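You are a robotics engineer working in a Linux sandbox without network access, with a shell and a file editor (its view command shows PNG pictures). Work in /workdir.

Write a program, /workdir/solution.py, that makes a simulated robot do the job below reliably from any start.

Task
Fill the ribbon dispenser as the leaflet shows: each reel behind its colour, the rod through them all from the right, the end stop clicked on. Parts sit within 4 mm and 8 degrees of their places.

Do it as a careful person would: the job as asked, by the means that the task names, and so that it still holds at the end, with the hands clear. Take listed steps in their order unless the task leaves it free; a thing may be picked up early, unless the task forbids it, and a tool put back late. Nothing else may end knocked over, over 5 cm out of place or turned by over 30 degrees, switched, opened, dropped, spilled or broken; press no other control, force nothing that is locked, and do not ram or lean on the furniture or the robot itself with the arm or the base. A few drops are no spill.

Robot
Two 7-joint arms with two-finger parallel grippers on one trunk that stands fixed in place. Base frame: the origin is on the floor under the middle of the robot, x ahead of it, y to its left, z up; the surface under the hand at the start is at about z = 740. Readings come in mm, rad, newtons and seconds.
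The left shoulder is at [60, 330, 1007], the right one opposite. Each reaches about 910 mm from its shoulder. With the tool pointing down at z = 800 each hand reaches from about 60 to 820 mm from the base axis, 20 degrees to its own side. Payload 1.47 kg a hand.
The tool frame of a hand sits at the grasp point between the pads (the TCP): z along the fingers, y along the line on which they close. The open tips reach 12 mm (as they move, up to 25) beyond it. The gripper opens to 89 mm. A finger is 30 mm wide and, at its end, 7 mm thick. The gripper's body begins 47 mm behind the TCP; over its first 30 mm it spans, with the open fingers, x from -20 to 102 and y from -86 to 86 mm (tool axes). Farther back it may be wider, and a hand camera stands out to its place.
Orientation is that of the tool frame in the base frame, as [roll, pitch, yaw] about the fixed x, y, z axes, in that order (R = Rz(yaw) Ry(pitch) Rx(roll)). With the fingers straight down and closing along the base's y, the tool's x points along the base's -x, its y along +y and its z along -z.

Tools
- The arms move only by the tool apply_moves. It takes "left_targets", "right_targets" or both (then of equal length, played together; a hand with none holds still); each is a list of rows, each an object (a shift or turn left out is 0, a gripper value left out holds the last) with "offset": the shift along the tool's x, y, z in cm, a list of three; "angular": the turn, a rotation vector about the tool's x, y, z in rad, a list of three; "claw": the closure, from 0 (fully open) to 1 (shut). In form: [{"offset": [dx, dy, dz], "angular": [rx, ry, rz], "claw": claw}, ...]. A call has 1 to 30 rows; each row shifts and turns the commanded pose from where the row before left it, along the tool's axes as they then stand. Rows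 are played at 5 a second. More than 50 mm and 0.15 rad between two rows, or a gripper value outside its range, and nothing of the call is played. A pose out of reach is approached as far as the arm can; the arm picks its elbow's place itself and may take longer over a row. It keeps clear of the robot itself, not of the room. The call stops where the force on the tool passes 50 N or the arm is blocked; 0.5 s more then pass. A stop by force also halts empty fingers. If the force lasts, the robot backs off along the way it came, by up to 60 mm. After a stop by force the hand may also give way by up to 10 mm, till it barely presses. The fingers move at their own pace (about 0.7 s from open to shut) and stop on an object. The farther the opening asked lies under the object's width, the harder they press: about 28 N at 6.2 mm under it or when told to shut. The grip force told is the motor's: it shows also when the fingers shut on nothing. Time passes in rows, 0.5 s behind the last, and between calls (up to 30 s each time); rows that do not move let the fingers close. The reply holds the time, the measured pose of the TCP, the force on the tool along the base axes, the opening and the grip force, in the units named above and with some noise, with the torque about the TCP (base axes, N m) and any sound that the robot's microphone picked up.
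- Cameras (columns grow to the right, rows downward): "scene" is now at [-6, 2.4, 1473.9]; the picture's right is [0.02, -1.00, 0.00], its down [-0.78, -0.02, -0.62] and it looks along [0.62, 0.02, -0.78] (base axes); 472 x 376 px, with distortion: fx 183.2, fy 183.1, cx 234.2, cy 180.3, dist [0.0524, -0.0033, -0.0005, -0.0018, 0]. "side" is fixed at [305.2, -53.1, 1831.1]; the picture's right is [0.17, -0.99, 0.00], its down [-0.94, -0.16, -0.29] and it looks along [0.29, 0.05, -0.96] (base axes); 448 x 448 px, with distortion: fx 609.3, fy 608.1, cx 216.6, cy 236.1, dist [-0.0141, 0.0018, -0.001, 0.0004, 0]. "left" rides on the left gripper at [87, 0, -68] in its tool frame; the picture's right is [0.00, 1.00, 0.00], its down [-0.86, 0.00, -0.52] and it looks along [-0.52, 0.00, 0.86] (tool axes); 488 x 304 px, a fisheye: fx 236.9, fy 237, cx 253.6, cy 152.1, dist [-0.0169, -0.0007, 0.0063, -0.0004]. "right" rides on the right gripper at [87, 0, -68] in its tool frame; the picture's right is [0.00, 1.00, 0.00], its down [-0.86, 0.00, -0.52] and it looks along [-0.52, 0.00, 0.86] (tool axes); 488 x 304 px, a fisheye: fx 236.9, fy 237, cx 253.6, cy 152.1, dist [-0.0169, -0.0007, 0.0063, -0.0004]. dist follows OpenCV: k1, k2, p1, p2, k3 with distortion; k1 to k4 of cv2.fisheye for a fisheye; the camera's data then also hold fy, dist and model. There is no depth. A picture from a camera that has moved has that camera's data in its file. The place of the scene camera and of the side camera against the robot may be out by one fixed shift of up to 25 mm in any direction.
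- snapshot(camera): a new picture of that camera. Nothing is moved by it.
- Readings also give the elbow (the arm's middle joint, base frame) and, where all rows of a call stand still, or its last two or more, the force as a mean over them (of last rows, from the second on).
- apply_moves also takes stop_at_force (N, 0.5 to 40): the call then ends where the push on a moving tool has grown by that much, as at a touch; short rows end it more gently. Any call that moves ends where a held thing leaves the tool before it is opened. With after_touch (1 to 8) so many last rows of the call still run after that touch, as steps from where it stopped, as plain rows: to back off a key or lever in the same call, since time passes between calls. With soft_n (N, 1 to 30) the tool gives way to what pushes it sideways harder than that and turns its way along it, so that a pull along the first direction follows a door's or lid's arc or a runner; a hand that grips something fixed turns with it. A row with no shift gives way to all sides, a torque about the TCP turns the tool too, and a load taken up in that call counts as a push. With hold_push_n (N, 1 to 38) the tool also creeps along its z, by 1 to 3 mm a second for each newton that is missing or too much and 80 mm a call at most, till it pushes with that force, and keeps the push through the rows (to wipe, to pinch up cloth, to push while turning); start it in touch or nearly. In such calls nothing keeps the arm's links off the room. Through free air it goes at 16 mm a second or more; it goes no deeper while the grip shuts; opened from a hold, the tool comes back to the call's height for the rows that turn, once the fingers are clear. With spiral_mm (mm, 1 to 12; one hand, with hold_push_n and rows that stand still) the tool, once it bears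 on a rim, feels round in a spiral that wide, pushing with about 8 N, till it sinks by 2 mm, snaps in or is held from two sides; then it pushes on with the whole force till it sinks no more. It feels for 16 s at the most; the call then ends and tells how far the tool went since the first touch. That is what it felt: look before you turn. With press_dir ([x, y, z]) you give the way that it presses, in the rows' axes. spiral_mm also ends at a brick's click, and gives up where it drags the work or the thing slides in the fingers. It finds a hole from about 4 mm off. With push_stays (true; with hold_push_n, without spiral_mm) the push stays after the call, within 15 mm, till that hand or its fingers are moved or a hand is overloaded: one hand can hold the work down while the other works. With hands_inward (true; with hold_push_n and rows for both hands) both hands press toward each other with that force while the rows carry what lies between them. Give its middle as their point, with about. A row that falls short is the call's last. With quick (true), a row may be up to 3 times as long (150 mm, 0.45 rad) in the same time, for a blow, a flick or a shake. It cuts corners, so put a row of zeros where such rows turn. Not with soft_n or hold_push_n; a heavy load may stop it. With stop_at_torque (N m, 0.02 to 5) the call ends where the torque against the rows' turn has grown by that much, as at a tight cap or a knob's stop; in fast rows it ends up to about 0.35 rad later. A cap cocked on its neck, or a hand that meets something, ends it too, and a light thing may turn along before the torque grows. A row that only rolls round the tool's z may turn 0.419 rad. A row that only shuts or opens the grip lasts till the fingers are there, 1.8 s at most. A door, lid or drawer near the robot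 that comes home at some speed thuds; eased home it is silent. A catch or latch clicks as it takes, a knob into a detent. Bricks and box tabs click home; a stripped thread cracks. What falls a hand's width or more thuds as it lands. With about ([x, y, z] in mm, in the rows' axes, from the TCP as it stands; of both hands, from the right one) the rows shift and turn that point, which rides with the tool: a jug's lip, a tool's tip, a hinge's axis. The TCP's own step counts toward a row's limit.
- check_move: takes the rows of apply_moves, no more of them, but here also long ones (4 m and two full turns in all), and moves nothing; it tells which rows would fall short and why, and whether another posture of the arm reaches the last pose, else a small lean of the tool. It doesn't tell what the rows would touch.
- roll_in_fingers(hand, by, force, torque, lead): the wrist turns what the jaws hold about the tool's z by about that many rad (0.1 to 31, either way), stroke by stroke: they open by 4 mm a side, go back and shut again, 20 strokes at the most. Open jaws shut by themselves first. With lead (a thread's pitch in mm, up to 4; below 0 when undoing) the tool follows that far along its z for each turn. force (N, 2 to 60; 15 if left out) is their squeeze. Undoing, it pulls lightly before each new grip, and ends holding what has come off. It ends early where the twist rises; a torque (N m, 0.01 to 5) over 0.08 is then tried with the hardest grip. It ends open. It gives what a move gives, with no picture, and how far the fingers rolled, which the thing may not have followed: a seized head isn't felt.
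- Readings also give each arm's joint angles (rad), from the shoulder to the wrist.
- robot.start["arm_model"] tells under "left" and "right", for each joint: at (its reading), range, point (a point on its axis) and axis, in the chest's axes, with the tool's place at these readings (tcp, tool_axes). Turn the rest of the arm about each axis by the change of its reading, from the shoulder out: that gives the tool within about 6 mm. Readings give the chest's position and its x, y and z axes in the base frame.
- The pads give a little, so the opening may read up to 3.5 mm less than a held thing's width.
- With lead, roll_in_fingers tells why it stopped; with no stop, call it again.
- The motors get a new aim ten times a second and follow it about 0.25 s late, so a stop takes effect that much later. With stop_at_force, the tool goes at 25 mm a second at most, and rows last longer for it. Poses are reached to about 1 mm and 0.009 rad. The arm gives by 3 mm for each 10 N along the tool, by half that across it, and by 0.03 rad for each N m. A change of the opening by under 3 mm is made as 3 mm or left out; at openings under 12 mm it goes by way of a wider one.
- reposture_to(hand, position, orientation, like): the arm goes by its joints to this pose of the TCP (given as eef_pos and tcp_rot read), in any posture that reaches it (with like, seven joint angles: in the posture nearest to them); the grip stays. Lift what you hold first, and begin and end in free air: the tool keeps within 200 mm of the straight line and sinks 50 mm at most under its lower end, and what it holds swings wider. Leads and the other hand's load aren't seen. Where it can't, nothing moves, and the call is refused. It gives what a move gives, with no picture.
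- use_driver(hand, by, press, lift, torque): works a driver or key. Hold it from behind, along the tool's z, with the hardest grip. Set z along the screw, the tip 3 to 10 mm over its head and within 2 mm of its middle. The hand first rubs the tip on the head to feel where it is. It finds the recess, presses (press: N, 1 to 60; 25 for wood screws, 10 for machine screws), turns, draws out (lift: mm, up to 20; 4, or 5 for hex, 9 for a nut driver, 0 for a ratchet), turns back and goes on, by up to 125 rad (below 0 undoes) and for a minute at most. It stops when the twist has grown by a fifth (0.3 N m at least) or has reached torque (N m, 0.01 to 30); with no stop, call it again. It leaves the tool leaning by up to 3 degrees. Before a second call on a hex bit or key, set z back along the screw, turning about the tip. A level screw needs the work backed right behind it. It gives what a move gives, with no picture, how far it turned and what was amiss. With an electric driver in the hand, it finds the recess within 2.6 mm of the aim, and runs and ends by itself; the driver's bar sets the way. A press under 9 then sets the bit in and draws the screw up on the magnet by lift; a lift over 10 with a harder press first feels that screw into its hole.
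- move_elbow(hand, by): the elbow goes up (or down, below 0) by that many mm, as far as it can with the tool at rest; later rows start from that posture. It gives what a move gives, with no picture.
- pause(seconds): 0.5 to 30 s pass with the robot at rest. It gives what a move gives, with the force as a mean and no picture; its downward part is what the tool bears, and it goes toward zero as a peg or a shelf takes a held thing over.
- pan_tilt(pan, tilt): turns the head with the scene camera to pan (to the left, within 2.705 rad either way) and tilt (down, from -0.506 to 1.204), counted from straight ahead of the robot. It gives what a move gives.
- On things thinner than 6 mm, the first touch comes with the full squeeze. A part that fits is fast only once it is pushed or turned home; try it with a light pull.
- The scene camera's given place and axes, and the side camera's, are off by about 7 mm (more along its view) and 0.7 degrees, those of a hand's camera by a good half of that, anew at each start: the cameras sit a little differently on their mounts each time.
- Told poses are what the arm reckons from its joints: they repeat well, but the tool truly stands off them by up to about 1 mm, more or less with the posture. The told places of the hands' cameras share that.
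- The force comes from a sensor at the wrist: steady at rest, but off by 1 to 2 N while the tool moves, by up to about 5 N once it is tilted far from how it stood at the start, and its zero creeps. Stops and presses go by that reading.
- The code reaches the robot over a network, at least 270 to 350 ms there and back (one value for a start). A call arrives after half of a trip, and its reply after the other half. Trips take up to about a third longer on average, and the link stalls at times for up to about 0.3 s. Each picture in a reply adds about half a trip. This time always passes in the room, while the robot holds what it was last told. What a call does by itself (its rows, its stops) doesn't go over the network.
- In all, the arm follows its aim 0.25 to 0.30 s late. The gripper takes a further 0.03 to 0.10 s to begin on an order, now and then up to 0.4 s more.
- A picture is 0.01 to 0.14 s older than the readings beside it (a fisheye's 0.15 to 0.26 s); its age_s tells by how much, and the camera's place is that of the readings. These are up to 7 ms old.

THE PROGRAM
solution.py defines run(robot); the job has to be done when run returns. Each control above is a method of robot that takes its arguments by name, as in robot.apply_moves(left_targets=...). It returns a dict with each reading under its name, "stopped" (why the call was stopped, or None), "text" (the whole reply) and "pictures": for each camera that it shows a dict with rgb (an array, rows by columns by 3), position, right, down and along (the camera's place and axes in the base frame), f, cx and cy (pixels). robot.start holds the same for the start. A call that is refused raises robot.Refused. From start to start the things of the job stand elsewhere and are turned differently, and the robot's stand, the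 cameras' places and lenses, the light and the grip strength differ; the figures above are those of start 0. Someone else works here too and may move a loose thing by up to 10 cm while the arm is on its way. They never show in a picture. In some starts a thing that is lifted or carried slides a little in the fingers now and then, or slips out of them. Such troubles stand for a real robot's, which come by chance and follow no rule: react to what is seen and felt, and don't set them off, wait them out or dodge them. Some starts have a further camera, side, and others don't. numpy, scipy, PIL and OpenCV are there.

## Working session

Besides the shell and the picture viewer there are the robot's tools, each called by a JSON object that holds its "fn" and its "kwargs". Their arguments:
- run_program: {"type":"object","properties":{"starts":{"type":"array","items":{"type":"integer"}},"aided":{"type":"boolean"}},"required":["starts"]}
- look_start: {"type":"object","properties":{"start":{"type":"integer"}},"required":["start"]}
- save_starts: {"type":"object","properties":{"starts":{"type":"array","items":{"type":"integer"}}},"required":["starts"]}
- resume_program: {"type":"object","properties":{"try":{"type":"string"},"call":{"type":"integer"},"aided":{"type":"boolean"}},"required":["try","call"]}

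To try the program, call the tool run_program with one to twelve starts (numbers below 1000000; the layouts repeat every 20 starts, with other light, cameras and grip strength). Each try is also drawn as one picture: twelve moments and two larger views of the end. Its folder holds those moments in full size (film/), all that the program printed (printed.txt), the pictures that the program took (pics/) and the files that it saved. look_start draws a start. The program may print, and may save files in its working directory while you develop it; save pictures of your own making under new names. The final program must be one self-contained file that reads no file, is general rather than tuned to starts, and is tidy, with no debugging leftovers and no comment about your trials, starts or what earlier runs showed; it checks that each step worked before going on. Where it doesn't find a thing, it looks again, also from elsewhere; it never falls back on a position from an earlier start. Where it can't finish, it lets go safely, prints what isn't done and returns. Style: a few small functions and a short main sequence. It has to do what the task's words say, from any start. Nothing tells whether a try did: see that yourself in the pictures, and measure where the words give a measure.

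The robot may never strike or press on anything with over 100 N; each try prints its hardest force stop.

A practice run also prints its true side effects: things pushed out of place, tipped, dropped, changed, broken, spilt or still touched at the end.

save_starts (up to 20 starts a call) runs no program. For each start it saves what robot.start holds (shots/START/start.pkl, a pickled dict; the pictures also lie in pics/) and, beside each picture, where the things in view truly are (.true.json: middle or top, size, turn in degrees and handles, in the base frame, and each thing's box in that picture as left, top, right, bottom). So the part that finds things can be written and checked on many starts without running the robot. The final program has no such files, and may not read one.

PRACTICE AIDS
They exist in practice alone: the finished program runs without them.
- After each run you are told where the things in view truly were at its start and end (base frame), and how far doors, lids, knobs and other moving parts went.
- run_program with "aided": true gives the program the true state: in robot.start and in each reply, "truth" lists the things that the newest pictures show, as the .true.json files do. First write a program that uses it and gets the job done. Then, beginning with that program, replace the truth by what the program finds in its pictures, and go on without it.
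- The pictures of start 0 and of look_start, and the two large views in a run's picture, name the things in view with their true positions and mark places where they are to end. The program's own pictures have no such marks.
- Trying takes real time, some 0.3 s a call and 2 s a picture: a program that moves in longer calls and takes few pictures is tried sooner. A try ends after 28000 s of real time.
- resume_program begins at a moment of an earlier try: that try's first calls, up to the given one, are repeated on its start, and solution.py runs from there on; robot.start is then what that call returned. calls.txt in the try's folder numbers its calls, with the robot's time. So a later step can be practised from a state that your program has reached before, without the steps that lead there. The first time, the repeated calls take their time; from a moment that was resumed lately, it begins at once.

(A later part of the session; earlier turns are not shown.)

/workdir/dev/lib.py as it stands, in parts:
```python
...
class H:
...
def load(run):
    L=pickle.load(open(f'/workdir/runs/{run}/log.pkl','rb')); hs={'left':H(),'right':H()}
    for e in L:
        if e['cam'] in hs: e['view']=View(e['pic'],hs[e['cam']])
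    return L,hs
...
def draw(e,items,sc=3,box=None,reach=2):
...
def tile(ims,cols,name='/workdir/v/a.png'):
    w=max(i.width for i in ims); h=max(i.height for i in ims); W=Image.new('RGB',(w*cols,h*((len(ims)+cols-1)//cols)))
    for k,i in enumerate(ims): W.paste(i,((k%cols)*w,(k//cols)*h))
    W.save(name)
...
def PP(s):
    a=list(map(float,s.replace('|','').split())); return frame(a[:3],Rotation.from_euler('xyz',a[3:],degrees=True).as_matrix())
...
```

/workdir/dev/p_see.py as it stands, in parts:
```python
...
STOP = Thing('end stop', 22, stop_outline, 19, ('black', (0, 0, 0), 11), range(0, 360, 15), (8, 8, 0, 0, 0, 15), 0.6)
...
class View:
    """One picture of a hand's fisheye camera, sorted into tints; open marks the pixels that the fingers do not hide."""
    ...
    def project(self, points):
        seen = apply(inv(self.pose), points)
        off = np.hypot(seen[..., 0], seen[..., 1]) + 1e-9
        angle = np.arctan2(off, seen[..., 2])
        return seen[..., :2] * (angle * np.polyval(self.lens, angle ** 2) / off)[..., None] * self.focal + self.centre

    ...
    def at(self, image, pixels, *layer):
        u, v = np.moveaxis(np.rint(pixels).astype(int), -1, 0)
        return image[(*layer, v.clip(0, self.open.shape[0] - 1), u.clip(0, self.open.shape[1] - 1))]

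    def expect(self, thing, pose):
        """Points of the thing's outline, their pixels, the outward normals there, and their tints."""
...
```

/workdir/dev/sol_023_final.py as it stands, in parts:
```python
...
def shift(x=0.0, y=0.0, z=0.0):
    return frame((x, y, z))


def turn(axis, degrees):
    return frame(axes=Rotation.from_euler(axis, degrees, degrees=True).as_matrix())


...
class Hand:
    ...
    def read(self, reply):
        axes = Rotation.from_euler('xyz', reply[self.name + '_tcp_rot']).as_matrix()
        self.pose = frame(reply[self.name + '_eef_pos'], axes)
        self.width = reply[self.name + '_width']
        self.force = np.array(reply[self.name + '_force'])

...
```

{"fn": "run_program", "kwargs": {"starts": [134,135,136,137,138,139,140,142,143,151,154,155], "aided": true}}

```text
start 134: the program ran to its end; ended at 516 s after 276 calls; force stops 0; side effects: none; picture: runs/027_start134/film.png
truly, at the start (base frame, mm): ribbon dispenser middle [551.0, 129.0, 780.0], turned 142.0 degrees; pink satin reel middle [627.0, 458.0, 775.0], turned 52.0 degrees; yellow satin reel middle [593.0, 415.0, 775.0], turned 52.0 degrees; red satin reel middle [559.0, 371.0, 775.0], turned 52.0 degrees; purple satin reel middle [556.0, -23.0, 775.0], turned 72.0 degrees; green satin reel middle [539.0, -75.0, 775.0], turned 72.0 degrees; blue satin reel middle [522.0, -127.0, 775.0], turned 72.0 degrees; dispenser rod middle [366.0, -97.0, 768.0], turned 14.0 degrees; end stop middle [422.0, 370.0, 759.0], turned -174.0 degrees; cap rest middle [423.0, 370.0, 746.0], turned -84.0 degrees; reel holder middle [539.0, -75.0, 746.0], turned -108.0 degrees; reel holder middle [593.0, 415.0, 746.0], turned -128.0 degrees; rod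 rest middle [363.0, -92.0, 755.0], turned -76.0 degrees
truly, at the end (base frame, mm): ribbon dispenser middle [450.0, 100.0, 780.0], turned -90.0 degrees; pink satin reel middle [458.0, 139.0, 798.0], turned 180.0 degrees; yellow satin reel middle [457.0, 113.0, 798.0], turned 180.0 degrees; red satin reel middle [458.0, 167.0, 798.0], turned 0.0 degrees; purple satin reel middle [457.0, 36.0, 798.0], turned 0.0 degrees; green satin reel middle [457.0, 88.0, 798.0], turned 0.0 degrees; blue satin reel middle [457.0, 62.0, 798.0], turned 0.0 degrees; dispenser rod middle [458.0, 95.0, 799.0], turned 0.0 degrees; end stop middle [458.0, 200.0, 799.0], turned 179.0 degrees; cap rest middle [423.0, 370.0, 746.0], turned -84.0 degrees; reel holder middle [592.0, 415.0, 746.0], turned -128.0 degrees; tissue paper pack middle [595.0, -460.0, 752.0], turned -93.0 degrees; notions box middle [330.0, -522.0, 800.0], turned 180.0 degrees; reel holder middle [540.0, -75.0, 746.0], turned -108.0 degrees; rod rest middle [364.0, -92.0, 755.0], turned -76.0 degrees
The dispenser is filled.

start 135: the program ran to its end; ended at 709 s after 377 calls; force stops 0; side effects: none; picture: runs/027_start135/film.png
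truly, at the start (base frame, mm): ribbon dispenser middle [666.0, 118.0, 780.0], turned 41.0 degrees; pink satin reel middle [712.0, 435.0, 775.0], turned 64.0 degrees; yellow satin reel middle [687.0, 385.0, 775.0], turned 64.0 degrees; red satin reel middle [663.0, 336.0, 775.0], turned 64.0 degrees; purple satin reel middle [707.0, -64.0, 775.0], turned 101.0 degrees; green satin reel middle [718.0, -118.0, 775.0], turned 101.0 degrees; blue satin reel middle [728.0, -172.0, 775.0], turned 101.0 degrees; dispenser rod middle [626.0, -176.0, 768.0], turned -2.0 degrees; end stop middle [527.0, 267.0, 759.0], turned -165.0 degrees; notions box middle [430.0, -572.0, 800.0], turned 180.0 degrees; cap rest middle [528.0, 267.0, 746.0], turned -74.0 degrees; tissue paper pack middle [695.0, -510.0, 752.0], turned -93.0 degrees; reel holder middle [687.0, 385.0, 746.0], turned -116.0 degrees
truly, at the end (base frame, mm): ribbon dispenser middle [508.0, 15.0, 780.0], turned -89.0 degrees; pink satin reel middle [515.0, 56.0, 798.0], turned -179.0 degrees; yellow satin reel middle [516.0, 30.0, 798.0], turned 1.0 degrees; red satin reel middle [515.0, 82.0, 798.0], turned 1.0 degrees; purple satin reel middle [517.0, -49.0, 798.0], turned -179.0 degrees; green satin reel middle [516.0, 3.0, 798.0], turned -179.0 degrees; blue satin reel middle [516.0, -24.0, 798.0], turned -179.0 degrees; dispenser rod middle [516.0, 7.0, 799.0], turned 1.0 degrees; end stop middle [527.0, 267.0, 759.0], turned -165.0 degrees; cap rest middle [528.0, 267.0, 746.0], turned -74.0 degrees; notions box middle [430.0, -572.0, 800.0], turned 180.0 degrees; reel holder middle [688.0, 385.0, 746.0], turned -116.0 degrees; rod rest middle [626.0, -170.0, 755.0], turned -92.0 degrees; tissue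 paper pack middle [695.0, -510.0, 752.0], turned -93.0 degrees; reel holder middle [716.0, -118.0, 746.0], turned -79.0 degrees
Trouble: the dispenser did not arrive.
Trouble: the dispenser did not arrive.
Trouble: the end stop is no longer where it was.
Trouble: the end stop is no longer where it was.
Trouble: the end stop is no longer where it was.
Trouble: the end stop is no longer where it was.
Trouble: the end stop is no longer where it was.
Not done: click the end stop on.

start 136: the program ran to its end; ended at 525 s after 265 calls; force stops 0; side effects: none; picture: runs/027_start136/film.png
truly, at the start (base frame, mm): ribbon dispenser middle [546.0, -88.0, 780.0], turned 155.0 degrees; pink satin reel middle [614.0, 239.0, 775.0], turned 90.0 degrees; yellow satin reel middle [615.0, 184.0, 775.0], turned 91.0 degrees; red satin reel middle [615.0, 129.0, 775.0], turned 91.0 degrees; purple satin reel middle [773.0, -271.0, 775.0], turned 57.0 degrees; green satin reel middle [743.0, -317.0, 775.0], turned 57.0 degrees; blue satin reel middle [712.0, -363.0, 775.0], turned 57.0 degrees; dispenser rod middle [463.0, -319.0, 768.0], turned 33.0 degrees; end stop middle [449.0, 140.0, 759.0], turned -167.0 degrees; rod rest middle [460.0, -315.0, 755.0], turned -57.0 degrees; cap rest middle [449.0, 140.0, 746.0], turned -77.0 degrees; reel holder middle [615.0, 184.0, 746.0], turned -89.0 degrees; reel holder middle [743.0, -317.0, 746.0], turned -123.0 degrees
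truly, at the end (base frame, mm): ribbon dispenser middle [507.0, -7.0, 780.0], turned -90.0 degrees; pink satin reel middle [515.0, 33.0, 798.0], turned 0.0 degrees; yellow satin reel middle [515.0, 6.0, 798.0], turned 0.0 degrees; red satin reel middle [515.0, 59.0, 798.0], turned -180.0 degrees; purple satin reel middle [515.0, -71.0, 798.0], turned -180.0 degrees; green satin reel middle [515.0, -19.0, 798.0], turned -180.0 degrees; blue satin reel middle [515.0, -45.0, 798.0], turned -180.0 degrees; dispenser rod middle [515.0, -13.0, 799.0], turned 1.0 degrees; end stop middle [514.0, 92.0, 799.0], turned -180.0 degrees; rod rest middle [460.0, -315.0, 755.0], turned -57.0 degrees; reel holder middle [619.0, 184.0, 746.0], turned -90.0 degrees; cap rest middle [450.0, 141.0, 746.0], turned -77.0 degrees; reel holder middle [744.0, -318.0, 746.0], turned -124.0 degrees; paper bag pack middle [645.0, 560.0, 755.0], turned -88.0 degrees; notions box middle [380.0, 622.0, 800.0], turned 0.0 degrees; tissue paper pack middle [645.0, -660.0, 752.0], turned -93.0 degrees
The dispenser is filled.

start 137: the program ran to its end; ended at 497 s after 271 calls; force stops 0; side effects: none; picture: runs/027_start137/film.png
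truly, at the start (base frame, mm): ribbon dispenser middle [580.0, 100.0, 780.0], turned 123.0 degrees; pink satin reel middle [664.0, 454.0, 775.0], turned 70.0 degrees; yellow satin reel middle [645.0, 402.0, 775.0], turned 70.0 degrees; red satin reel middle [626.0, 350.0, 775.0], turned 70.0 degrees; purple satin reel middle [698.0, -64.0, 775.0], turned 106.0 degrees; green satin reel middle [713.0, -117.0, 775.0], turned 106.0 degrees; blue satin reel middle [729.0, -170.0, 775.0], turned 106.0 degrees; dispenser rod middle [514.0, -160.0, 768.0], turned 11.0 degrees; end stop middle [442.0, 290.0, 759.0], turned -168.0 degrees; rod rest middle [512.0, -154.0, 755.0], turned -79.0 degrees; cap rest middle [443.0, 290.0, 746.0], turned -78.0 degrees; reel holder middle [713.0, -117.0, 746.0], turned -74.0 degrees
truly, at the end (base frame, mm): ribbon dispenser middle [520.0, 65.0, 780.0], turned -90.0 degrees; pink satin reel middle [528.0, 105.0, 798.0], turned 180.0 degrees; yellow satin reel middle [528.0, 78.0, 798.0], turned 0.0 degrees; red satin reel middle [528.0, 131.0, 798.0], turned 180.0 degrees; purple satin reel middle [527.0, 1.0, 798.0], turned 180.0 degrees; green satin reel middle [528.0, 52.0, 798.0], turned 180.0 degrees; blue satin reel middle [528.0, 25.0, 798.0], turned 180.0 degrees; dispenser rod middle [528.0, 59.0, 799.0], turned 0.0 degrees; end stop middle [529.0, 165.0, 799.0], turned 0.0 degrees; cap rest middle [443.0, 290.0, 746.0], turned -78.0 degrees; reel holder middle [646.0, 402.0, 746.0], turned -110.0 degrees; rod rest middle [512.0, -154.0, 755.0], turned -79.0 degrees; notions box middle [380.0, -572.0, 800.0], turned 180.0 degrees; tissue paper pack middle [645.0, -510.0, 752.0], turned -93.0 degrees; reel holder middle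 [713.0, -117.0, 746.0], turned -74.0 degrees
The dispenser is filled.

start 138: the program ran to its end; ended at 623 s after 331 calls; force stops 0; side effects: none; picture: runs/027_start138/film.png
truly, at the start (base frame, mm): ribbon dispenser middle [637.0, -5.0, 780.0], turned 131.0 degrees; pink satin reel middle [646.0, 321.0, 775.0], turned 113.0 degrees; yellow satin reel middle [668.0, 270.0, 775.0], turned 113.0 degrees; red satin reel middle [689.0, 219.0, 775.0], turned 113.0 degrees; purple satin reel middle [682.0, -176.0, 775.0], turned 109.0 degrees; green satin reel middle [700.0, -227.0, 775.0], turned 109.0 degrees; blue satin reel middle [719.0, -279.0, 775.0], turned 110.0 degrees; dispenser rod middle [461.0, -129.0, 768.0], turned -3.0 degrees; end stop middle [430.0, 87.0, 759.0], turned 164.0 degrees; notions box middle [380.0, -672.0, 800.0], turned -180.0 degrees; cap rest middle [431.0, 87.0, 746.0], turned -105.0 degrees; reel holder middle [668.0, 270.0, 746.0], turned -67.0 degrees; rod rest middle [461.0, -123.0, 755.0], turned -93.0 degrees
truly, at the end (base frame, mm): ribbon dispenser middle [582.0, -16.0, 780.0], turned -90.0 degrees; pink satin reel middle [589.0, 22.0, 798.0], turned 0.0 degrees; yellow satin reel middle [589.0, -4.0, 798.0], turned 0.0 degrees; red satin reel middle [589.0, 49.0, 798.0], turned 180.0 degrees; purple satin reel middle [589.0, -80.0, 798.0], turned 180.0 degrees; green satin reel middle [589.0, -29.0, 798.0], turned 180.0 degrees; blue satin reel middle [589.0, -54.0, 798.0], turned 180.0 degrees; dispenser rod middle [589.0, -22.0, 799.0], turned 0.0 degrees; end stop middle [589.0, 84.0, 799.0], turned 180.0 degrees; reel holder middle [668.0, 271.0, 746.0], turned -68.0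 degrees; rod rest middle [461.0, -123.0, 755.0], turned -93.0 degrees; reel holder middle [703.0, -227.0, 746.0], turned -70.0 degrees; cap rest middle [431.0, 87.0, 746.0], turned -105.0 degrees; paper bag pack middle [645.0, 610.0, 755.0], turned -88.0 degrees; tissue paper pack middle [645.0, -610.0, 752.0], turned -93.0 degrees; notions box middle [380.0, -672.0, 800.0], turned -180.0 degrees
Trouble: the green reel does not go into its slot.
The dispenser is filled.

start 139: the program ran to its end; ended at 504 s after 271 calls; force stops 0; side effects: none; picture: runs/027_start139/film.png
truly, at the start (base frame, mm): ribbon dispenser middle [667.0, 0.0, 780.0], turned -118.0 degrees; pink satin reel middle [624.0, 324.0, 775.0], turned 99.0 degrees; yellow satin reel middle [633.0, 270.0, 775.0], turned 100.0 degrees; red satin reel middle [642.0, 215.0, 775.0], turned 100.0 degrees; purple satin reel middle [692.0, -200.0, 775.0], turned 81.0 degrees; green satin reel middle [683.0, -254.0, 775.0], turned 81.0 degrees; blue satin reel middle [674.0, -308.0, 775.0], turned 81.0 degrees; dispenser rod middle [572.0, -311.0, 768.0], turned -2.0 degrees; end stop middle [478.0, 128.0, 759.0], turned -155.0 degrees; notions box middle [380.0, -672.0, 800.0], turned 180.0 degrees; notions box middle [380.0, 672.0, 800.0], turned 0.0 degrees; paper bag pack middle [645.0, 610.0, 755.0], turned -88.0 degrees; tissue paper pack middle [645.0, -610.0, 752.0], turned -93.0 degrees
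truly, at the end (base frame, mm): ribbon dispenser middle [520.0, -32.0, 780.0], turned -90.0 degrees; pink satin reel middle [528.0, 6.0, 798.0], turned 0.0 degrees; yellow satin reel middle [528.0, -20.0, 798.0], turned 180.0 degrees; red satin reel middle [528.0, 33.0, 798.0], turned 180.0 degrees; purple satin reel middle [528.0, -97.0, 798.0], turned 180.0 degrees; green satin reel middle [528.0, -46.0, 798.0], turned 180.0 degrees; blue satin reel middle [528.0, -71.0, 798.0], turned 0.0 degrees; dispenser rod middle [528.0, -38.0, 799.0], turned -1.0 degrees; end stop middle [529.0, 67.0, 799.0], turned 179.0 degrees; rod rest middle [571.0, -305.0, 755.0], turned -92.0 degrees; reel holder middle [630.0, 270.0, 746.0], turned -80.0 degrees; reel holder middle [682.0, -254.0, 746.0], turned -99.0 degrees; cap rest middle [478.0, 128.0, 746.0], turned -65.0 degrees; paper bag pack middle [645.0, 610.0, 755.0], turned -88.0 degrees; tissue paper pack middle [645.0, -610.0, 752.0], turned -93.0 degrees; notions box middle [380.0, 672.0, 800.0], turned 0.0 degrees
The dispenser is filled.

start 140: the program ran to its end; ended at 504 s after 266 calls; force stops 0; side effects: none; picture: runs/027_start140/film.png
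truly, at the start (base frame, mm): ribbon dispenser middle [623.0, 28.0, 780.0], turned -15.0 degrees; pink satin reel middle [655.0, 303.0, 775.0], turned 58.0 degrees; yellow satin reel middle [626.0, 256.0, 775.0], turned 58.0 degrees; red satin reel middle [597.0, 209.0, 775.0], turned 58.0 degrees; purple satin reel middle [651.0, -145.0, 775.0], turned 86.0 degrees; green satin reel middle [647.0, -200.0, 775.0], turned 86.0 degrees; blue satin reel middle [643.0, -255.0, 775.0], turned 86.0 degrees; dispenser rod middle [418.0, -178.0, 768.0], turned -14.0 degrees; end stop middle [464.0, 134.0, 759.0], turned -178.0 degrees; cap rest middle [465.0, 134.0, 746.0], turned -87.0 degrees; rod rest middle [419.0, -172.0, 755.0], turned -104.0 degrees; reel holder middle [626.0, 256.0, 746.0], turned -122.0 degrees; reel holder middle [647.0, -200.0, 746.0], turned -94.0 degrees
truly, at the end (base frame, mm): ribbon dispenser middle [556.0, 4.0, 780.0], turned -90.0 degrees; pink satin reel middle [564.0, 45.0, 798.0], turned 0.0 degrees; yellow satin reel middle [563.0, 19.0, 798.0], turned 0.0 degrees; red satin reel middle [564.0, 71.0, 798.0], turned 0.0 degrees; purple satin reel middle [563.0, -59.0, 798.0], turned 0.0 degrees; green satin reel middle [563.0, -7.0, 798.0], turned 0.0 degrees; blue satin reel middle [563.0, -34.0, 798.0], turned 0.0 degrees; dispenser rod middle [564.0, -1.0, 799.0], turned 0.0 degrees; end stop middle [564.0, 104.0, 799.0], turned 180.0 degrees; reel holder middle [624.0, 257.0, 746.0], turned -122.0 degrees; rod rest middle [419.0, -172.0, 755.0], turned -104.0 degrees; reel holder middle [649.0, -200.0, 746.0], turned -94.0 degrees; cap rest middle [464.0, 134.0, 746.0], turned -87.0 degrees; tissue paper pack middle [595.0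, -560.0, 752.0], turned -93.0 degrees; notions box middle [330.0, -622.0, 800.0], turned 180.0 degrees; paper bag pack middle [595.0, 660.0, 755.0], turned -88.0 degrees
The dispenser is filled.

start 142: the program ran to its end; ended at 538 s after 270 calls; force stops 0; side effects: none; picture: runs/027_start142/film.png
truly, at the start (base frame, mm): ribbon dispenser middle [641.0, -78.0, 780.0], turned 175.0 degrees; pink satin reel middle [635.0, 295.0, 775.0], turned 119.0 degrees; yellow satin reel middle [662.0, 247.0, 775.0], turned 119.0 degrees; red satin reel middle [689.0, 199.0, 775.0], turned 119.0 degrees; purple satin reel middle [566.0, -228.0, 775.0], turned 60.0 degrees; green satin reel middle [539.0, -276.0, 775.0], turned 60.0 degrees; blue satin reel middle [512.0, -323.0, 775.0], turned 60.0 degrees; dispenser rod middle [409.0, -218.0, 768.0], turned 4.0 degrees; end stop middle [501.0, 106.0, 759.0], turned -146.0 degrees; rod rest middle [408.0, -213.0, 755.0], turned -86.0 degrees; cap rest middle [502.0, 106.0, 746.0], turned -55.0 degrees; reel holder middle [539.0, -276.0, 746.0], turned -120.0 degrees; reel holder middle [662.0, 247.0, 746.0], turned -61.0 degrees
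truly, at the end (base frame, mm): ribbon dispenser middle [520.0, -40.0, 780.0], turned -90.0 degrees; pink satin reel middle [527.0, -2.0, 798.0], turned -180.0 degrees; yellow satin reel middle [528.0, -27.0, 798.0], turned -1.0 degrees; red satin reel middle [527.0, 25.0, 798.0], turned -180.0 degrees; purple satin reel middle [528.0, -105.0, 798.0], turned -180.0 degrees; green satin reel middle [528.0, -53.0, 798.0], turned -180.0 degrees; blue satin reel middle [528.0, -78.0, 798.0], turned -180.0 degrees; dispenser rod middle [528.0, -46.0, 799.0], turned 0.0 degrees; end stop middle [527.0, 59.0, 799.0], turned -180.0 degrees; reel holder middle [537.0, -275.0, 746.0], turned -119.0 degrees; rod rest middle [407.0, -213.0, 755.0], turned -86.0 degrees; reel holder middle [661.0, 246.0, 746.0], turned -61.0 degrees; cap rest middle [500.0, 105.0, 746.0], turned -55.0 degrees; paper bag pack middle [645.0, 560.0, 755.0], turned -88.0 degrees; notions box middle [380.0, 622.0, 800.0], turned 0.0 degrees; tissue paper pack middle [645.0, -660.0, 752.0], turned -93.0 degrees
The dispenser is filled.

start 143: the program ran to its end; ended at 537 s after 274 calls; force stops 0; side effects: none; picture: runs/027_start143/film.png
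truly, at the start (base frame, mm): ribbon dispenser middle [500.0, 55.0, 780.0], turned -169.0 degrees; pink satin reel middle [602.0, 319.0, 775.0], turned 110.0 degrees; yellow satin reel middle [621.0, 268.0, 775.0], turned 110.0 degrees; red satin reel middle [641.0, 216.0, 775.0], turned 111.0 degrees; purple satin reel middle [630.0, -125.0, 775.0], turned 98.0 degrees; green satin reel middle [638.0, -179.0, 775.0], turned 98.0 degrees; blue satin reel middle [647.0, -234.0, 775.0], turned 98.0 degrees; dispenser rod middle [441.0, -150.0, 768.0], turned 14.0 degrees; end stop middle [475.0, 195.0, 759.0], turned -149.0 degrees; cap rest middle [476.0, 195.0, 746.0], turned -58.0 degrees; reel holder middle [621.0, 268.0, 746.0], turned -70.0 degrees; rod rest middle [439.0, -145.0, 755.0], turned -76.0 degrees; reel holder middle [638.0, -179.0, 746.0], turned -82.0 degrees
truly, at the end (base frame, mm): ribbon dispenser middle [532.0, 22.0, 780.0], turned -90.0 degrees; pink satin reel middle [540.0, 62.0, 798.0], turned 180.0 degrees; yellow satin reel middle [540.0, 36.0, 798.0], turned 180.0 degrees; red satin reel middle [540.0, 88.0, 798.0], turned 180.0 degrees; purple satin reel middle [539.0, -43.0, 798.0], turned 0.0 degrees; green satin reel middle [540.0, 10.0, 798.0], turned 180.0 degrees; blue satin reel middle [539.0, -18.0, 798.0], turned 179.0 degrees; dispenser rod middle [540.0, 16.0, 799.0], turned 0.0 degrees; end stop middle [540.0, 121.0, 799.0], turned 180.0 degrees; reel holder middle [622.0, 268.0, 746.0], turned -70.0 degrees; cap rest middle [476.0, 195.0, 746.0], turned -58.0 degrees; rod rest middle [439.0, -145.0, 755.0], turned -76.0 degrees; reel holder middle [641.0, -179.0, 746.0], turned -82.0 degrees; paper bag pack middle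 [645.0, 610.0, 755.0], turned -88.0 degrees; tissue paper pack middle [645.0, -610.0, 752.0], turned -93.0 degrees; notions box middle [380.0, -672.0, 800.0], turned 180.0 degrees
The dispenser is filled.

start 151: the program ran to its end; ended at 507 s after 273 calls; force stops 0; side effects: none; picture: runs/027_start151/film.png
truly, at the start (base frame, mm): ribbon dispenser middle [542.0, 79.0, 780.0], turned -1.0 degrees; pink satin reel middle [671.0, 363.0, 775.0], turned 61.0 degrees; yellow satin reel middle [645.0, 315.0, 775.0], turned 61.0 degrees; red satin reel middle [618.0, 267.0, 775.0], turned 61.0 degrees; purple satin reel middle [534.0, -30.0, 775.0], turned 75.0 degrees; green satin reel middle [520.0, -83.0, 775.0], turned 75.0 degrees; blue satin reel middle [506.0, -137.0, 775.0], turned 75.0 degrees; dispenser rod middle [389.0, -134.0, 768.0], turned -8.0 degrees; end stop middle [382.0, 229.0, 759.0], turned 160.0 degrees; reel holder middle [520.0, -83.0, 746.0], turned -105.0 degrees; cap rest middle [382.0, 229.0, 746.0], turned -109.0 degrees; rod rest middle [389.0, -128.0, 755.0], turned -98.0 degrees; reel holder middle [645.0, 315.0, 746.0], turned -119.0 degrees; leaflet middle [867.0, 171.0, 873.0], turned -100.0 degrees
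truly, at the end (base frame, mm): ribbon dispenser middle [534.0, 122.0, 780.0], turned -90.0 degrees; pink satin reel middle [541.0, 163.0, 798.0], turned 0.0 degrees; yellow satin reel middle [541.0, 135.0, 798.0], turned 0.0 degrees; red satin reel middle [541.0, 189.0, 798.0], turned 0.0 degrees; purple satin reel middle [541.0, 57.0, 798.0], turned 180.0 degrees; green satin reel middle [541.0, 110.0, 798.0], turned 180.0 degrees; blue satin reel middle [541.0, 83.0, 798.0], turned 180.0 degrees; dispenser rod middle [541.0, 116.0, 799.0], turned 0.0 degrees; end stop middle [542.0, 222.0, 799.0], turned 180.0 degrees; reel holder middle [646.0, 314.0, 746.0], turned -119.0 degrees; cap rest middle [382.0, 229.0, 746.0], turned -109.0 degrees; tissue paper pack middle [595.0, -510.0, 752.0], turned -93.0 degrees; rod rest middle [389.0, -128.0, 755.0], turned -98.0 degrees; notions box middle [330.0, -572.0, 800.0], turned 180.0 degrees; reel holder middle [519.0, -83.0, 746.0], turned -105.0 degrees; leaflet middle [867.0, 171.0, 873.0], turned -100.0 degrees
The dispenser is filled.

start 154: the program ran to its end; ended at 496 s after 272 calls; force stops 0; side effects: none; picture: runs/027_start154/film.png
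truly, at the start (base frame, mm): ribbon dispenser middle [551.0, 129.0, 780.0], turned 142.0 degrees; pink satin reel middle [627.0, 458.0, 775.0], turned 52.0 degrees; yellow satin reel middle [593.0, 415.0, 775.0], turned 52.0 degrees; red satin reel middle [559.0, 371.0, 775.0], turned 52.0 degrees; purple satin reel middle [556.0, -23.0, 775.0], turned 72.0 degrees; green satin reel middle [539.0, -75.0, 775.0], turned 72.0 degrees; blue satin reel middle [522.0, -127.0, 775.0], turned 72.0 degrees; dispenser rod middle [366.0, -97.0, 768.0], turned 14.0 degrees; end stop middle [422.0, 370.0, 759.0], turned -174.0 degrees; cap rest middle [423.0, 370.0, 746.0], turned -84.0 degrees; reel holder middle [593.0, 415.0, 746.0], turned -128.0 degrees; rod rest middle [363.0, -92.0, 755.0], turned -76.0 degrees; reel holder middle [539.0, -75.0, 746.0], turned -108.0 degrees; paper bag pack middle [595.0, 760.0, 755.0], turned -88.0 degrees; notions box middle [330.0, 822.0, 800.0], turned 0.0 degrees
truly, at the end (base frame, mm): ribbon dispenser middle [449.0, 101.0, 780.0], turned -90.0 degrees; pink satin reel middle [457.0, 140.0, 798.0], turned 180.0 degrees; yellow satin reel middle [457.0, 115.0, 798.0], turned 180.0 degrees; red satin reel middle [457.0, 166.0, 798.0], turned 0.0 degrees; purple satin reel middle [457.0, 37.0, 798.0], turned 180.0 degrees; green satin reel middle [457.0, 89.0, 798.0], turned 0.0 degrees; blue satin reel middle [457.0, 63.0, 798.0], turned 0.0 degrees; dispenser rod middle [457.0, 95.0, 799.0], turned 0.0 degrees; end stop middle [457.0, 200.0, 799.0], turned 180.0 degrees; cap rest middle [423.0, 370.0, 746.0], turned -84.0 degrees; reel holder middle [592.0, 415.0, 746.0], turned -127.0 degrees; tissue paper pack middle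 [595.0, -460.0, 752.0], turned -93.0 degrees; notions box middle [330.0, -522.0, 800.0], turned 180.0 degrees; reel holder middle [540.0, -76.0, 746.0], turned -108.0 degrees; rod rest middle [364.0, -92.0, 755.0], turned -75.0 degrees
The dispenser is filled.

start 155: the program ran to its end; ended at 573 s after 298 calls; force stops 0; side effects: none; picture: runs/027_start155/film.png
truly, at the start (base frame, mm): ribbon dispenser middle [666.0, 118.0, 780.0], turned 41.0 degrees; pink satin reel middle [712.0, 435.0, 775.0], turned 64.0 degrees; yellow satin reel middle [687.0, 385.0, 775.0], turned 64.0 degrees; red satin reel middle [663.0, 336.0, 775.0], turned 64.0 degrees; purple satin reel middle [707.0, -64.0, 775.0], turned 101.0 degrees; green satin reel middle [718.0, -118.0, 775.0], turned 101.0 degrees; blue satin reel middle [728.0, -172.0, 775.0], turned 101.0 degrees; dispenser rod middle [626.0, -176.0, 768.0], turned -2.0 degrees; end stop middle [527.0, 267.0, 759.0], turned -165.0 degrees; cap rest middle [528.0, 267.0, 746.0], turned -74.0 degrees; reel holder middle [687.0, 385.0, 746.0], turned -116.0 degrees; rod rest middle [626.0, -170.0, 755.0], turned -92.0 degrees; reel holder middle [718.0, -118.0, 746.0], turned -79.0 degrees
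truly, at the end (base frame, mm): ribbon dispenser middle [508.0, 36.0, 780.0], turned -90.0 degrees; pink satin reel middle [515.0, 75.0, 798.0], turned -180.0 degrees; yellow satin reel middle [515.0, 50.0, 798.0], turned -180.0 degrees; red satin reel middle [515.0, 100.0, 798.0], turned 0.0 degrees; purple satin reel middle [515.0, -28.0, 798.0], turned -180.0 degrees; green satin reel middle [515.0, 23.0, 798.0], turned -180.0 degrees; blue satin reel middle [515.0, -3.0, 798.0], turned -180.0 degrees; dispenser rod middle [515.0, 31.0, 799.0], turned 0.0 degrees; end stop middle [515.0, 136.0, 799.0], turned -180.0 degrees; cap rest middle [529.0, 267.0, 746.0], turned -74.0 degrees; notions box middle [430.0, -572.0, 800.0], turned 180.0 degrees; reel holder middle [689.0, 385.0, 746.0], turned -116.0 degrees; rod rest middle [626.0, -170.0, 755.0], turned -91.0 degrees; tissue paper pack middle [695.0, -510.0, 752.0], turned -93.0 degrees; reel holder middle [719.0, -118.0, 746.0], turned -79.0 degrees
Trouble: the dispenser has been moved.
The dispenser is filled.
```

```bash
cd /workdir
sed -n '/>> cap/,$p' runs/027_start135/trace.txt | grep "end stop\|FAILED\|reach_for" | cut -c1-120 | head -40; echo; sed -n '1,/>> calibrate/p' runs/027_start135/trace.txt | sed -n '/>> reach_for/,$p' | grep -v "survey\|apply r\|snap" | grep "ribbon\|fit\|FAIL\|w=5[0-9]\.\|w=0\|stopped\|>> carry" | cut -c1-250 | head -60
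```

```text
    fit end stop (514.7 114.2 799.0 | 0.00 0.00 -89.46) 0.00/0
>> find end stop
    best_fix end stop (526.8 264.9 759.0 | 0.00 0.00 16.54)
>> reach_for left end stop
#282 snap left -> pic 91 reach_for left end stop
    fit end stop (524.2 264.7 759.0 | 0.00 0.00 -163.36) 0.43/24
    best_fix end stop None
!! FAILED in reach_for the end stop is no longer where it was
    fit end stop (514.4 114.7 799.0 | 0.00 0.00 -89.27) 0.00/0
>> find end stop
    best_fix end stop (527.0 263.4 759.0 | 0.00 0.00 105.09)
>> reach_for left end stop
#303 snap left -> pic 99 reach_for left end stop
    fit end stop (526.9 265.2 759.0 | 0.00 0.00 -73.94) 0.98/55
#306 snap left -> pic 100 reach_for left end stop
    fit end stop (527.4 265.3 759.0 | 0.00 0.00 -74.41) 0.45/25
    best_fix end stop None
!! FAILED in reach_for the end stop is no longer where it was
    fit end stop (514.4 114.5 799.0 | 0.00 0.00 -89.36) 0.00/0
>> find end stop
    best_fix end stop (526.4 265.0 759.0 | 0.00 0.00 16.29)
>> reach_for left end stop
#327 snap left -> pic 108 reach_for left end stop
    fit end stop (523.7 264.7 759.0 | 0.00 0.00 -163.53) 0.48/27
    best_fix end stop None
!! FAILED in reach_for the end stop is no longer where it was
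    fit end stop (514.5 114.5 799.0 | 0.00 0.00 -89.33) 0.00/0
>> find end stop
    best_fix end stop (527.5 263.3 759.0 | 0.00 0.00 106.22)
>> reach_for left end stop
#348 snap left -> pic 116 reach_for left end stop
    fit end stop (526.9 265.3 759.0 | 0.00 0.00 -73.89) 0.96/54
#350 snap left -> pic 117 reach_for left end stop
    fit end stop (527.3 265.5 759.0 | 0.00 0.00 -74.03) 0.62/35
#354 snap left -> pic 118 reach_for left end stop
    fit end stop (524.2 277.3 759.0 | 0.00 0.00 -74.20) 0.12/7
    best_fix end stop None
!! FAILED in reach_for the end stop is no longer where it was
    fit end stop (514.7 114.6 799.0 | 0.00 0.00 -89.46) 0.00/0
>> find end stop

    fit dispenser (668.3 114.8 736.4 | 0.00 0.00 40.62) 0.94/90
    fit dispenser (667.9 114.6 737.1 | 0.00 0.00 40.50) 0.89/85
    fit dispenser (667.5 114.0 737.0 | 0.00 0.00 40.41) 0.72/69
#25 t=42.4 apply l[1] p=[661.8, 122.2, 782.4] F=[-3.9, 4.0, 0.9] w=51.9 g=28.2  
   ~ ribbon dispenser [507.0, 14.0, 780.0] -1.0
#26 t=49.3 apply l[30] p=[509.0, 14.8, 812.6] F=[0.1, 0.0, 0.1] w=0.0 g=20.4  stopped in row 30 (left hand): the held thing left the tool; the commanded pose is now the measured one
    fit dispenser (702.9 131.1 740.0 | 0.00 0.00 40.13) 0.00/0
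!! FAILED in carry the dispenser did not arrive
>> carry
    fit dispenser (507.8 9.3 736.0 | 0.00 0.00 -1.46) 0.94/90
    fit dispenser (507.0 9.4 736.6 | 0.00 0.00 -1.57) 0.86/83
    fit dispenser (506.4 9.4 736.4 | 0.00 0.00 -1.60) 0.72/69
#53 t=98.0 apply l[1] p=[507.5, 20.3, 782.6] F=[-0.9, 4.1, 3.1] w=51.9 g=28.3  
#54 t=100.5 apply l[30] p=[510.7, 21.9, 811.8] F=[0.0, 0.1, 0.0] w=0.0 g=16.0  stopped in row 8 (left hand): the held thing left the tool; the commanded pose is now the measured one
    fit dispenser (506.0 8.8 735.6 | 0.00 0.00 -2.23) 0.96/92
!! FAILED in carry the dispenser did not arrive
>> carry
    fit dispenser (506.3 8.8 735.7 | 0.00 0.00 -2.30) 0.94/90
    fit dispenser (505.8 9.0 736.4 | 0.00 0.00 -2.40) 0.85/82
    fit dispenser (504.9 8.5 736.3 | 0.00 0.00 -2.56) 0.65/62
#82 t=150.7 apply l[1] p=[506.4, 18.9, 781.7] F=[-0.1, 3.8, 2.4] w=51.9 g=27.9  
   ~ ribbon dispenser [507.0, 16.0, 803.0] -90.0
#83 t=157.5 apply l[30] p=[515.0, 16.4, 804.2] F=[0.0, -0.1, -10.5] w=51.9 g=27.8  
   ~ ribbon dispenser [508.0, 16.0, 780.0] -90.0
#84 t=159.4 apply l[5] p=[515.8, 16.4, 782.2] F=[0.3, 0.3, -10.5] w=51.9 g=28.1  
    fit dispenser (505.3 14.0 735.6 | 0.00 0.00 -89.89) 0.95/91
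```

```bash
cd /workdir; cat > dev/t50.py <<'F'
exec(open('/workdir/dev/lib.py').read())
run='027_start135'; L=pickle.load(open(f'runs/{run}/log.pkl','rb')); hs={'left':H(),'right':H()}; t=open(f'runs/{run}/trace.txt').read()
for h,m in re.findall(r'>> calibrate (\w+).*?fit_mount \(.*?\) [\d.]+ \((.*?)\)',t,re.S): hs[h].mount=PP(m)
T=shift(527,265.3,759)@turn('z',-74); ims=[];ims2=[];ims3=[]
for k in (91,99,100,117,118):
    e=L[k]; v=e['view']=View(e['pic'],hs['left']); px=v.project(T[:3,3]).astype(int)
    ims.append(draw(e,[(STOP,T)],3,(300,300)))
    b=(px[0]-50,px[1]-50,px[0]+50,px[1]+50)
    ims2.append(Image.fromarray(np.dstack([v.tints[-1]*255,v.open*90,v.open*90]).astype(np.uint8)).crop(b).resize((300,300),Image.NEAREST))
    rgb = cv2.GaussianBlur(e['pic']['rgb'].astype(np.float32), (0, 0), 0.7)
    for g in (0.55, 0.8): rgb /= np.median(rgb[(rgb.min(2) > g * rgb.max(2)) & (rgb.max(2) > 0.5 * np.median(rgb))], axis=0)
    print(k,[np.round(rgb[px[1]+d,px[0]],2).tolist() for d in (-12,-6,0,6,12)], e['pic']['rgb'][px[1],px[0]])
    ims3.append(Image.fromarray(e['pic']['rgb']).resize((300,187)))
tile(ims+ims2+ims3,5)
F
python3 dev/t50.py | sed 's/\(\.[0-9][0-9]\)[0-9]*/\1/g'
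```

```text
91 [[0.40, 0.28, 0.18], [0.12, 0.10, 0.10], [0.20, 0.18, 0.18], [0.28, 0.28, 0.30], [0.58, 0.41, 0.28]] [30 20 17]
99 [[0.23, 0.15, 0.07], [0.18, 0.15, 0.15], [0.23, 0.20, 0.21], [0.23, 0.21, 0.23], [0.23, 0.21, 0.21]] [33 23 19]
100 [[0.15, 0.11, 0.11], [0.18, 0.15, 0.14], [0.21, 0.20, 0.20], [0.15, 0.14, 0.14], [0.18, 0.15, 0.15]] [31 22 17]
117 [[0.17, 0.14, 0.11], [0.18, 0.15, 0.17], [0.18, 0.17, 0.17], [0.18, 0.15, 0.15], [0.18, 0.15, 0.15]] [25 18 13]
118 [[0.12, 0.10, 0.07], [0.15, 0.14, 0.11], [0.18, 0.18, 0.18], [0.14, 0.11, 0.10], [0.11, 0.10, 0.09]] [29 21 18]
```

View /workdir/v/a.png

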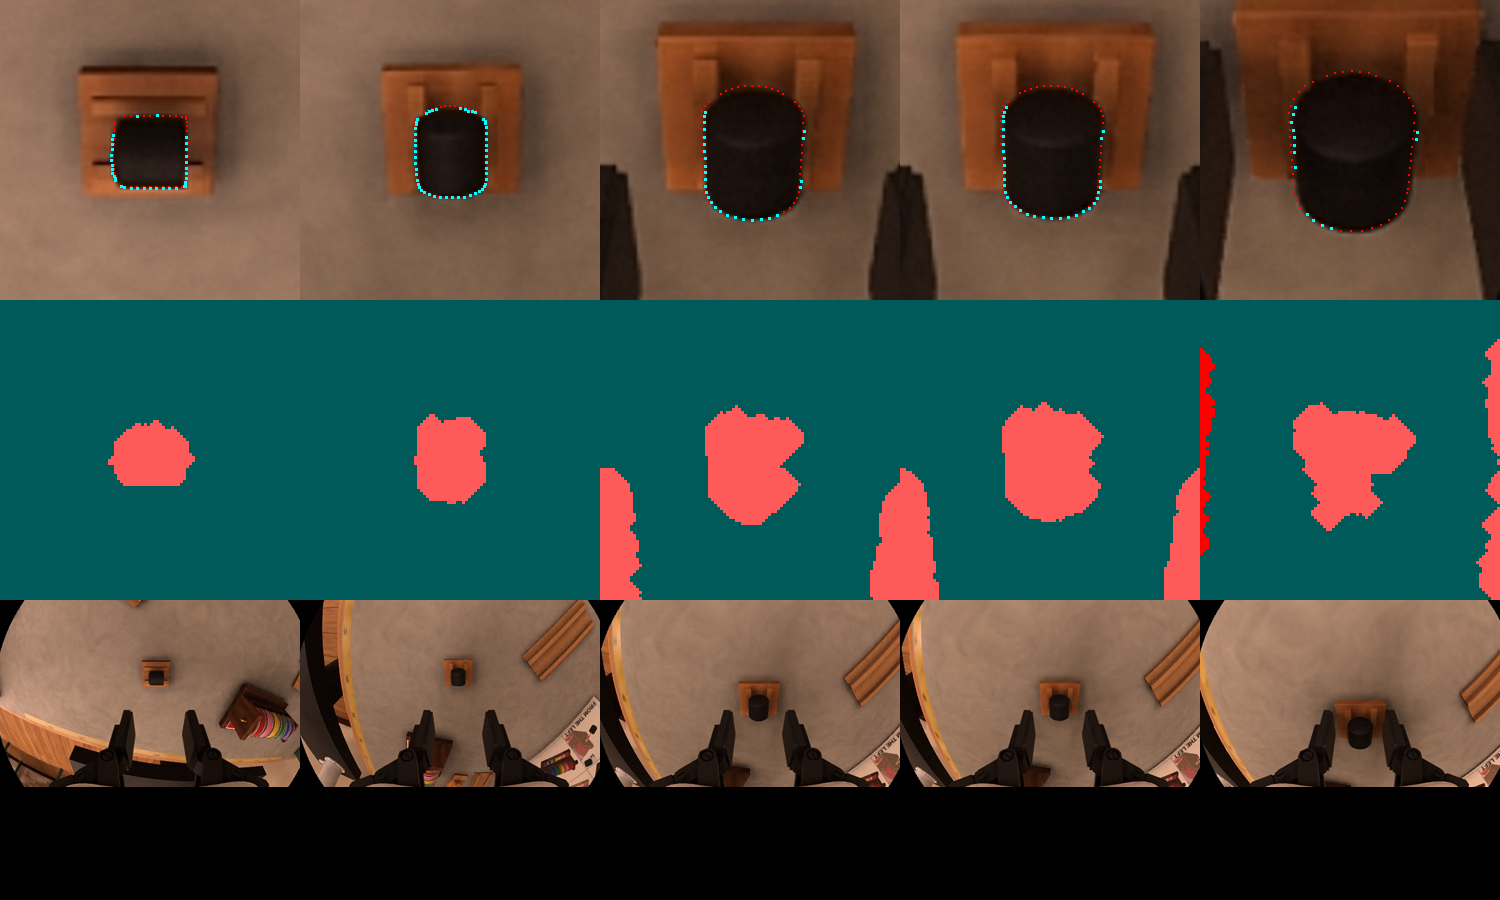

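```bash
cd /workdir; cat > dev/t51.py <<'F'
# collect end stop views
exec(open('/workdir/dev/lib.py').read())
out=[]
for d in [d for r in ('016','017','022','026','027') for d in sorted(glob.glob(f'runs/{r}_*'))]:
    L=pickle.load(open(d+'/log.pkl','rb')); t=open(d+'/trace.txt').read(); M={}
    for h,m in re.findall(r'>> calibrate (\w+).*?(?:fit_mount|calibrate) \(.*?\) [\d.]+ \((.*?)\)',t,re.S): M[h]=PP(m)
    for m in re.finditer(r'snap left -> pic (\d+) (reach_for|line_up|inspect)[^\n]*\n((?:    (?:best_)?fi[tx] .*\n|   ~.*\n)+)',t):
        F=[(int(c),PP(p),float(me)) for p,me,c in re.findall(r'fit end stop \((.*?)\) (\S+)/(\d+)',m.group(3))]
        if not F: continue
        c,P,me=max(F,key=lambda f:f[0]); B=re.findall(r'best_fix end stop \((.*?)\)',m.group(3))
        if B: P=PP(B[0])
        if '135' in d and m.group(2)=='reach_for': P=shift(527,265.3,759)@turn('z',-74)
        kind=m.group(2)
        if kind=='inspect' and c<20: kind='empty'
        if kind=='reach_for': kind+='%d'%np.digitize(L[int(m.group(1))]['pic']['position'][2],[865,920])
        out.append((d[5:8]+d[14:],kind,L[int(m.group(1))]['pic'],M['left'],P))
pickle.dump(out,open('dev/stops.pkl','wb')); print(len(out))
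from collections import defaultdict
S=defaultdict(list)
for run,kind,pic,mount,P in out:
    if kind=='empty': continue
    h=H(); h.mount=mount; v=View(pic,h)
    rgb = cv2.GaussianBlur(pic['rgb'].astype(np.float32), (0, 0), 0.7)
    for g in (0.55, 0.8): rgb /= np.median(rgb[(rgb.min(2) > g * rgb.max(2)) & (rgb.max(2) > 0.5 * np.median(rgb))], axis=0)
    _,px,n,_=v.expect(STOP,P); w=(rgb[...,0]-rgb[...,2]-0.02)/(rgb.max(2)+1e-6)
    i=v.at(w,px-3.5*n); o=v.at(w,px+3.5*n); dark=v.at(v.value,px+3.5*n)<0.4
    if kind=='line_up': dark&=abs(n[:,1])>0.8
    S[kind,'in p80'].append((np.percentile(i,80),run))
    if dark.sum()>3: S[kind,'dark out p30'].append((np.percentile(o[dark],30),run))
for k in sorted(S): a=sorted(S[k]); print(k,len(a),np.round(np.percentile([x[0] for x in a],[0,5,25,50,75,95,100]),2),[x[1] for x in (a[-3:] if 'in ' in k[1] else a[:3])])
F
python3 dev/t51.py
```

```text
444
('inspect', 'dark out p30') 2 [-0.01 -0.01 -0.    0.    0.01  0.02  0.02] ['01671', '01671']
('inspect', 'in p80') 62 [-0.19 -0.16 -0.1  -0.05 -0.02  0.04  0.08] ['01782', '026132', '026141']
('line_up', 'dark out p30') 133 [-0.03  0.02  0.46  0.54  0.56  0.61  0.72] ['027155', '02290', '02288']
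('line_up', 'in p80') 133 [-0.26 -0.23 -0.18 -0.12 -0.09 -0.01  0.04] ['01780', '01782', '026141']
('reach_for0', 'dark out p30') 60 [-0.    0.48  0.56  0.58  0.61  0.63  0.66] ['01667', '02287', '02291']
('reach_for0', 'in p80') 60 [-0.08 -0.05  0.03  0.07  0.12  0.18  0.32] ['01653', '026141', '027135']
('reach_for1', 'dark out p30') 5 [0.5  0.51 0.55 0.58 0.62 0.65 0.66] ['02292', '02294', '026127']
('reach_for1', 'in p80') 61 [-0.09 -0.03  0.03  0.07  0.12  0.24  0.33] ['026131', '027135', '027135']
('reach_for2', 'in p80') 64 [-0.12 -0.05  0.    0.07  0.12  0.29  0.41] ['02294', '027135', '027135']
```

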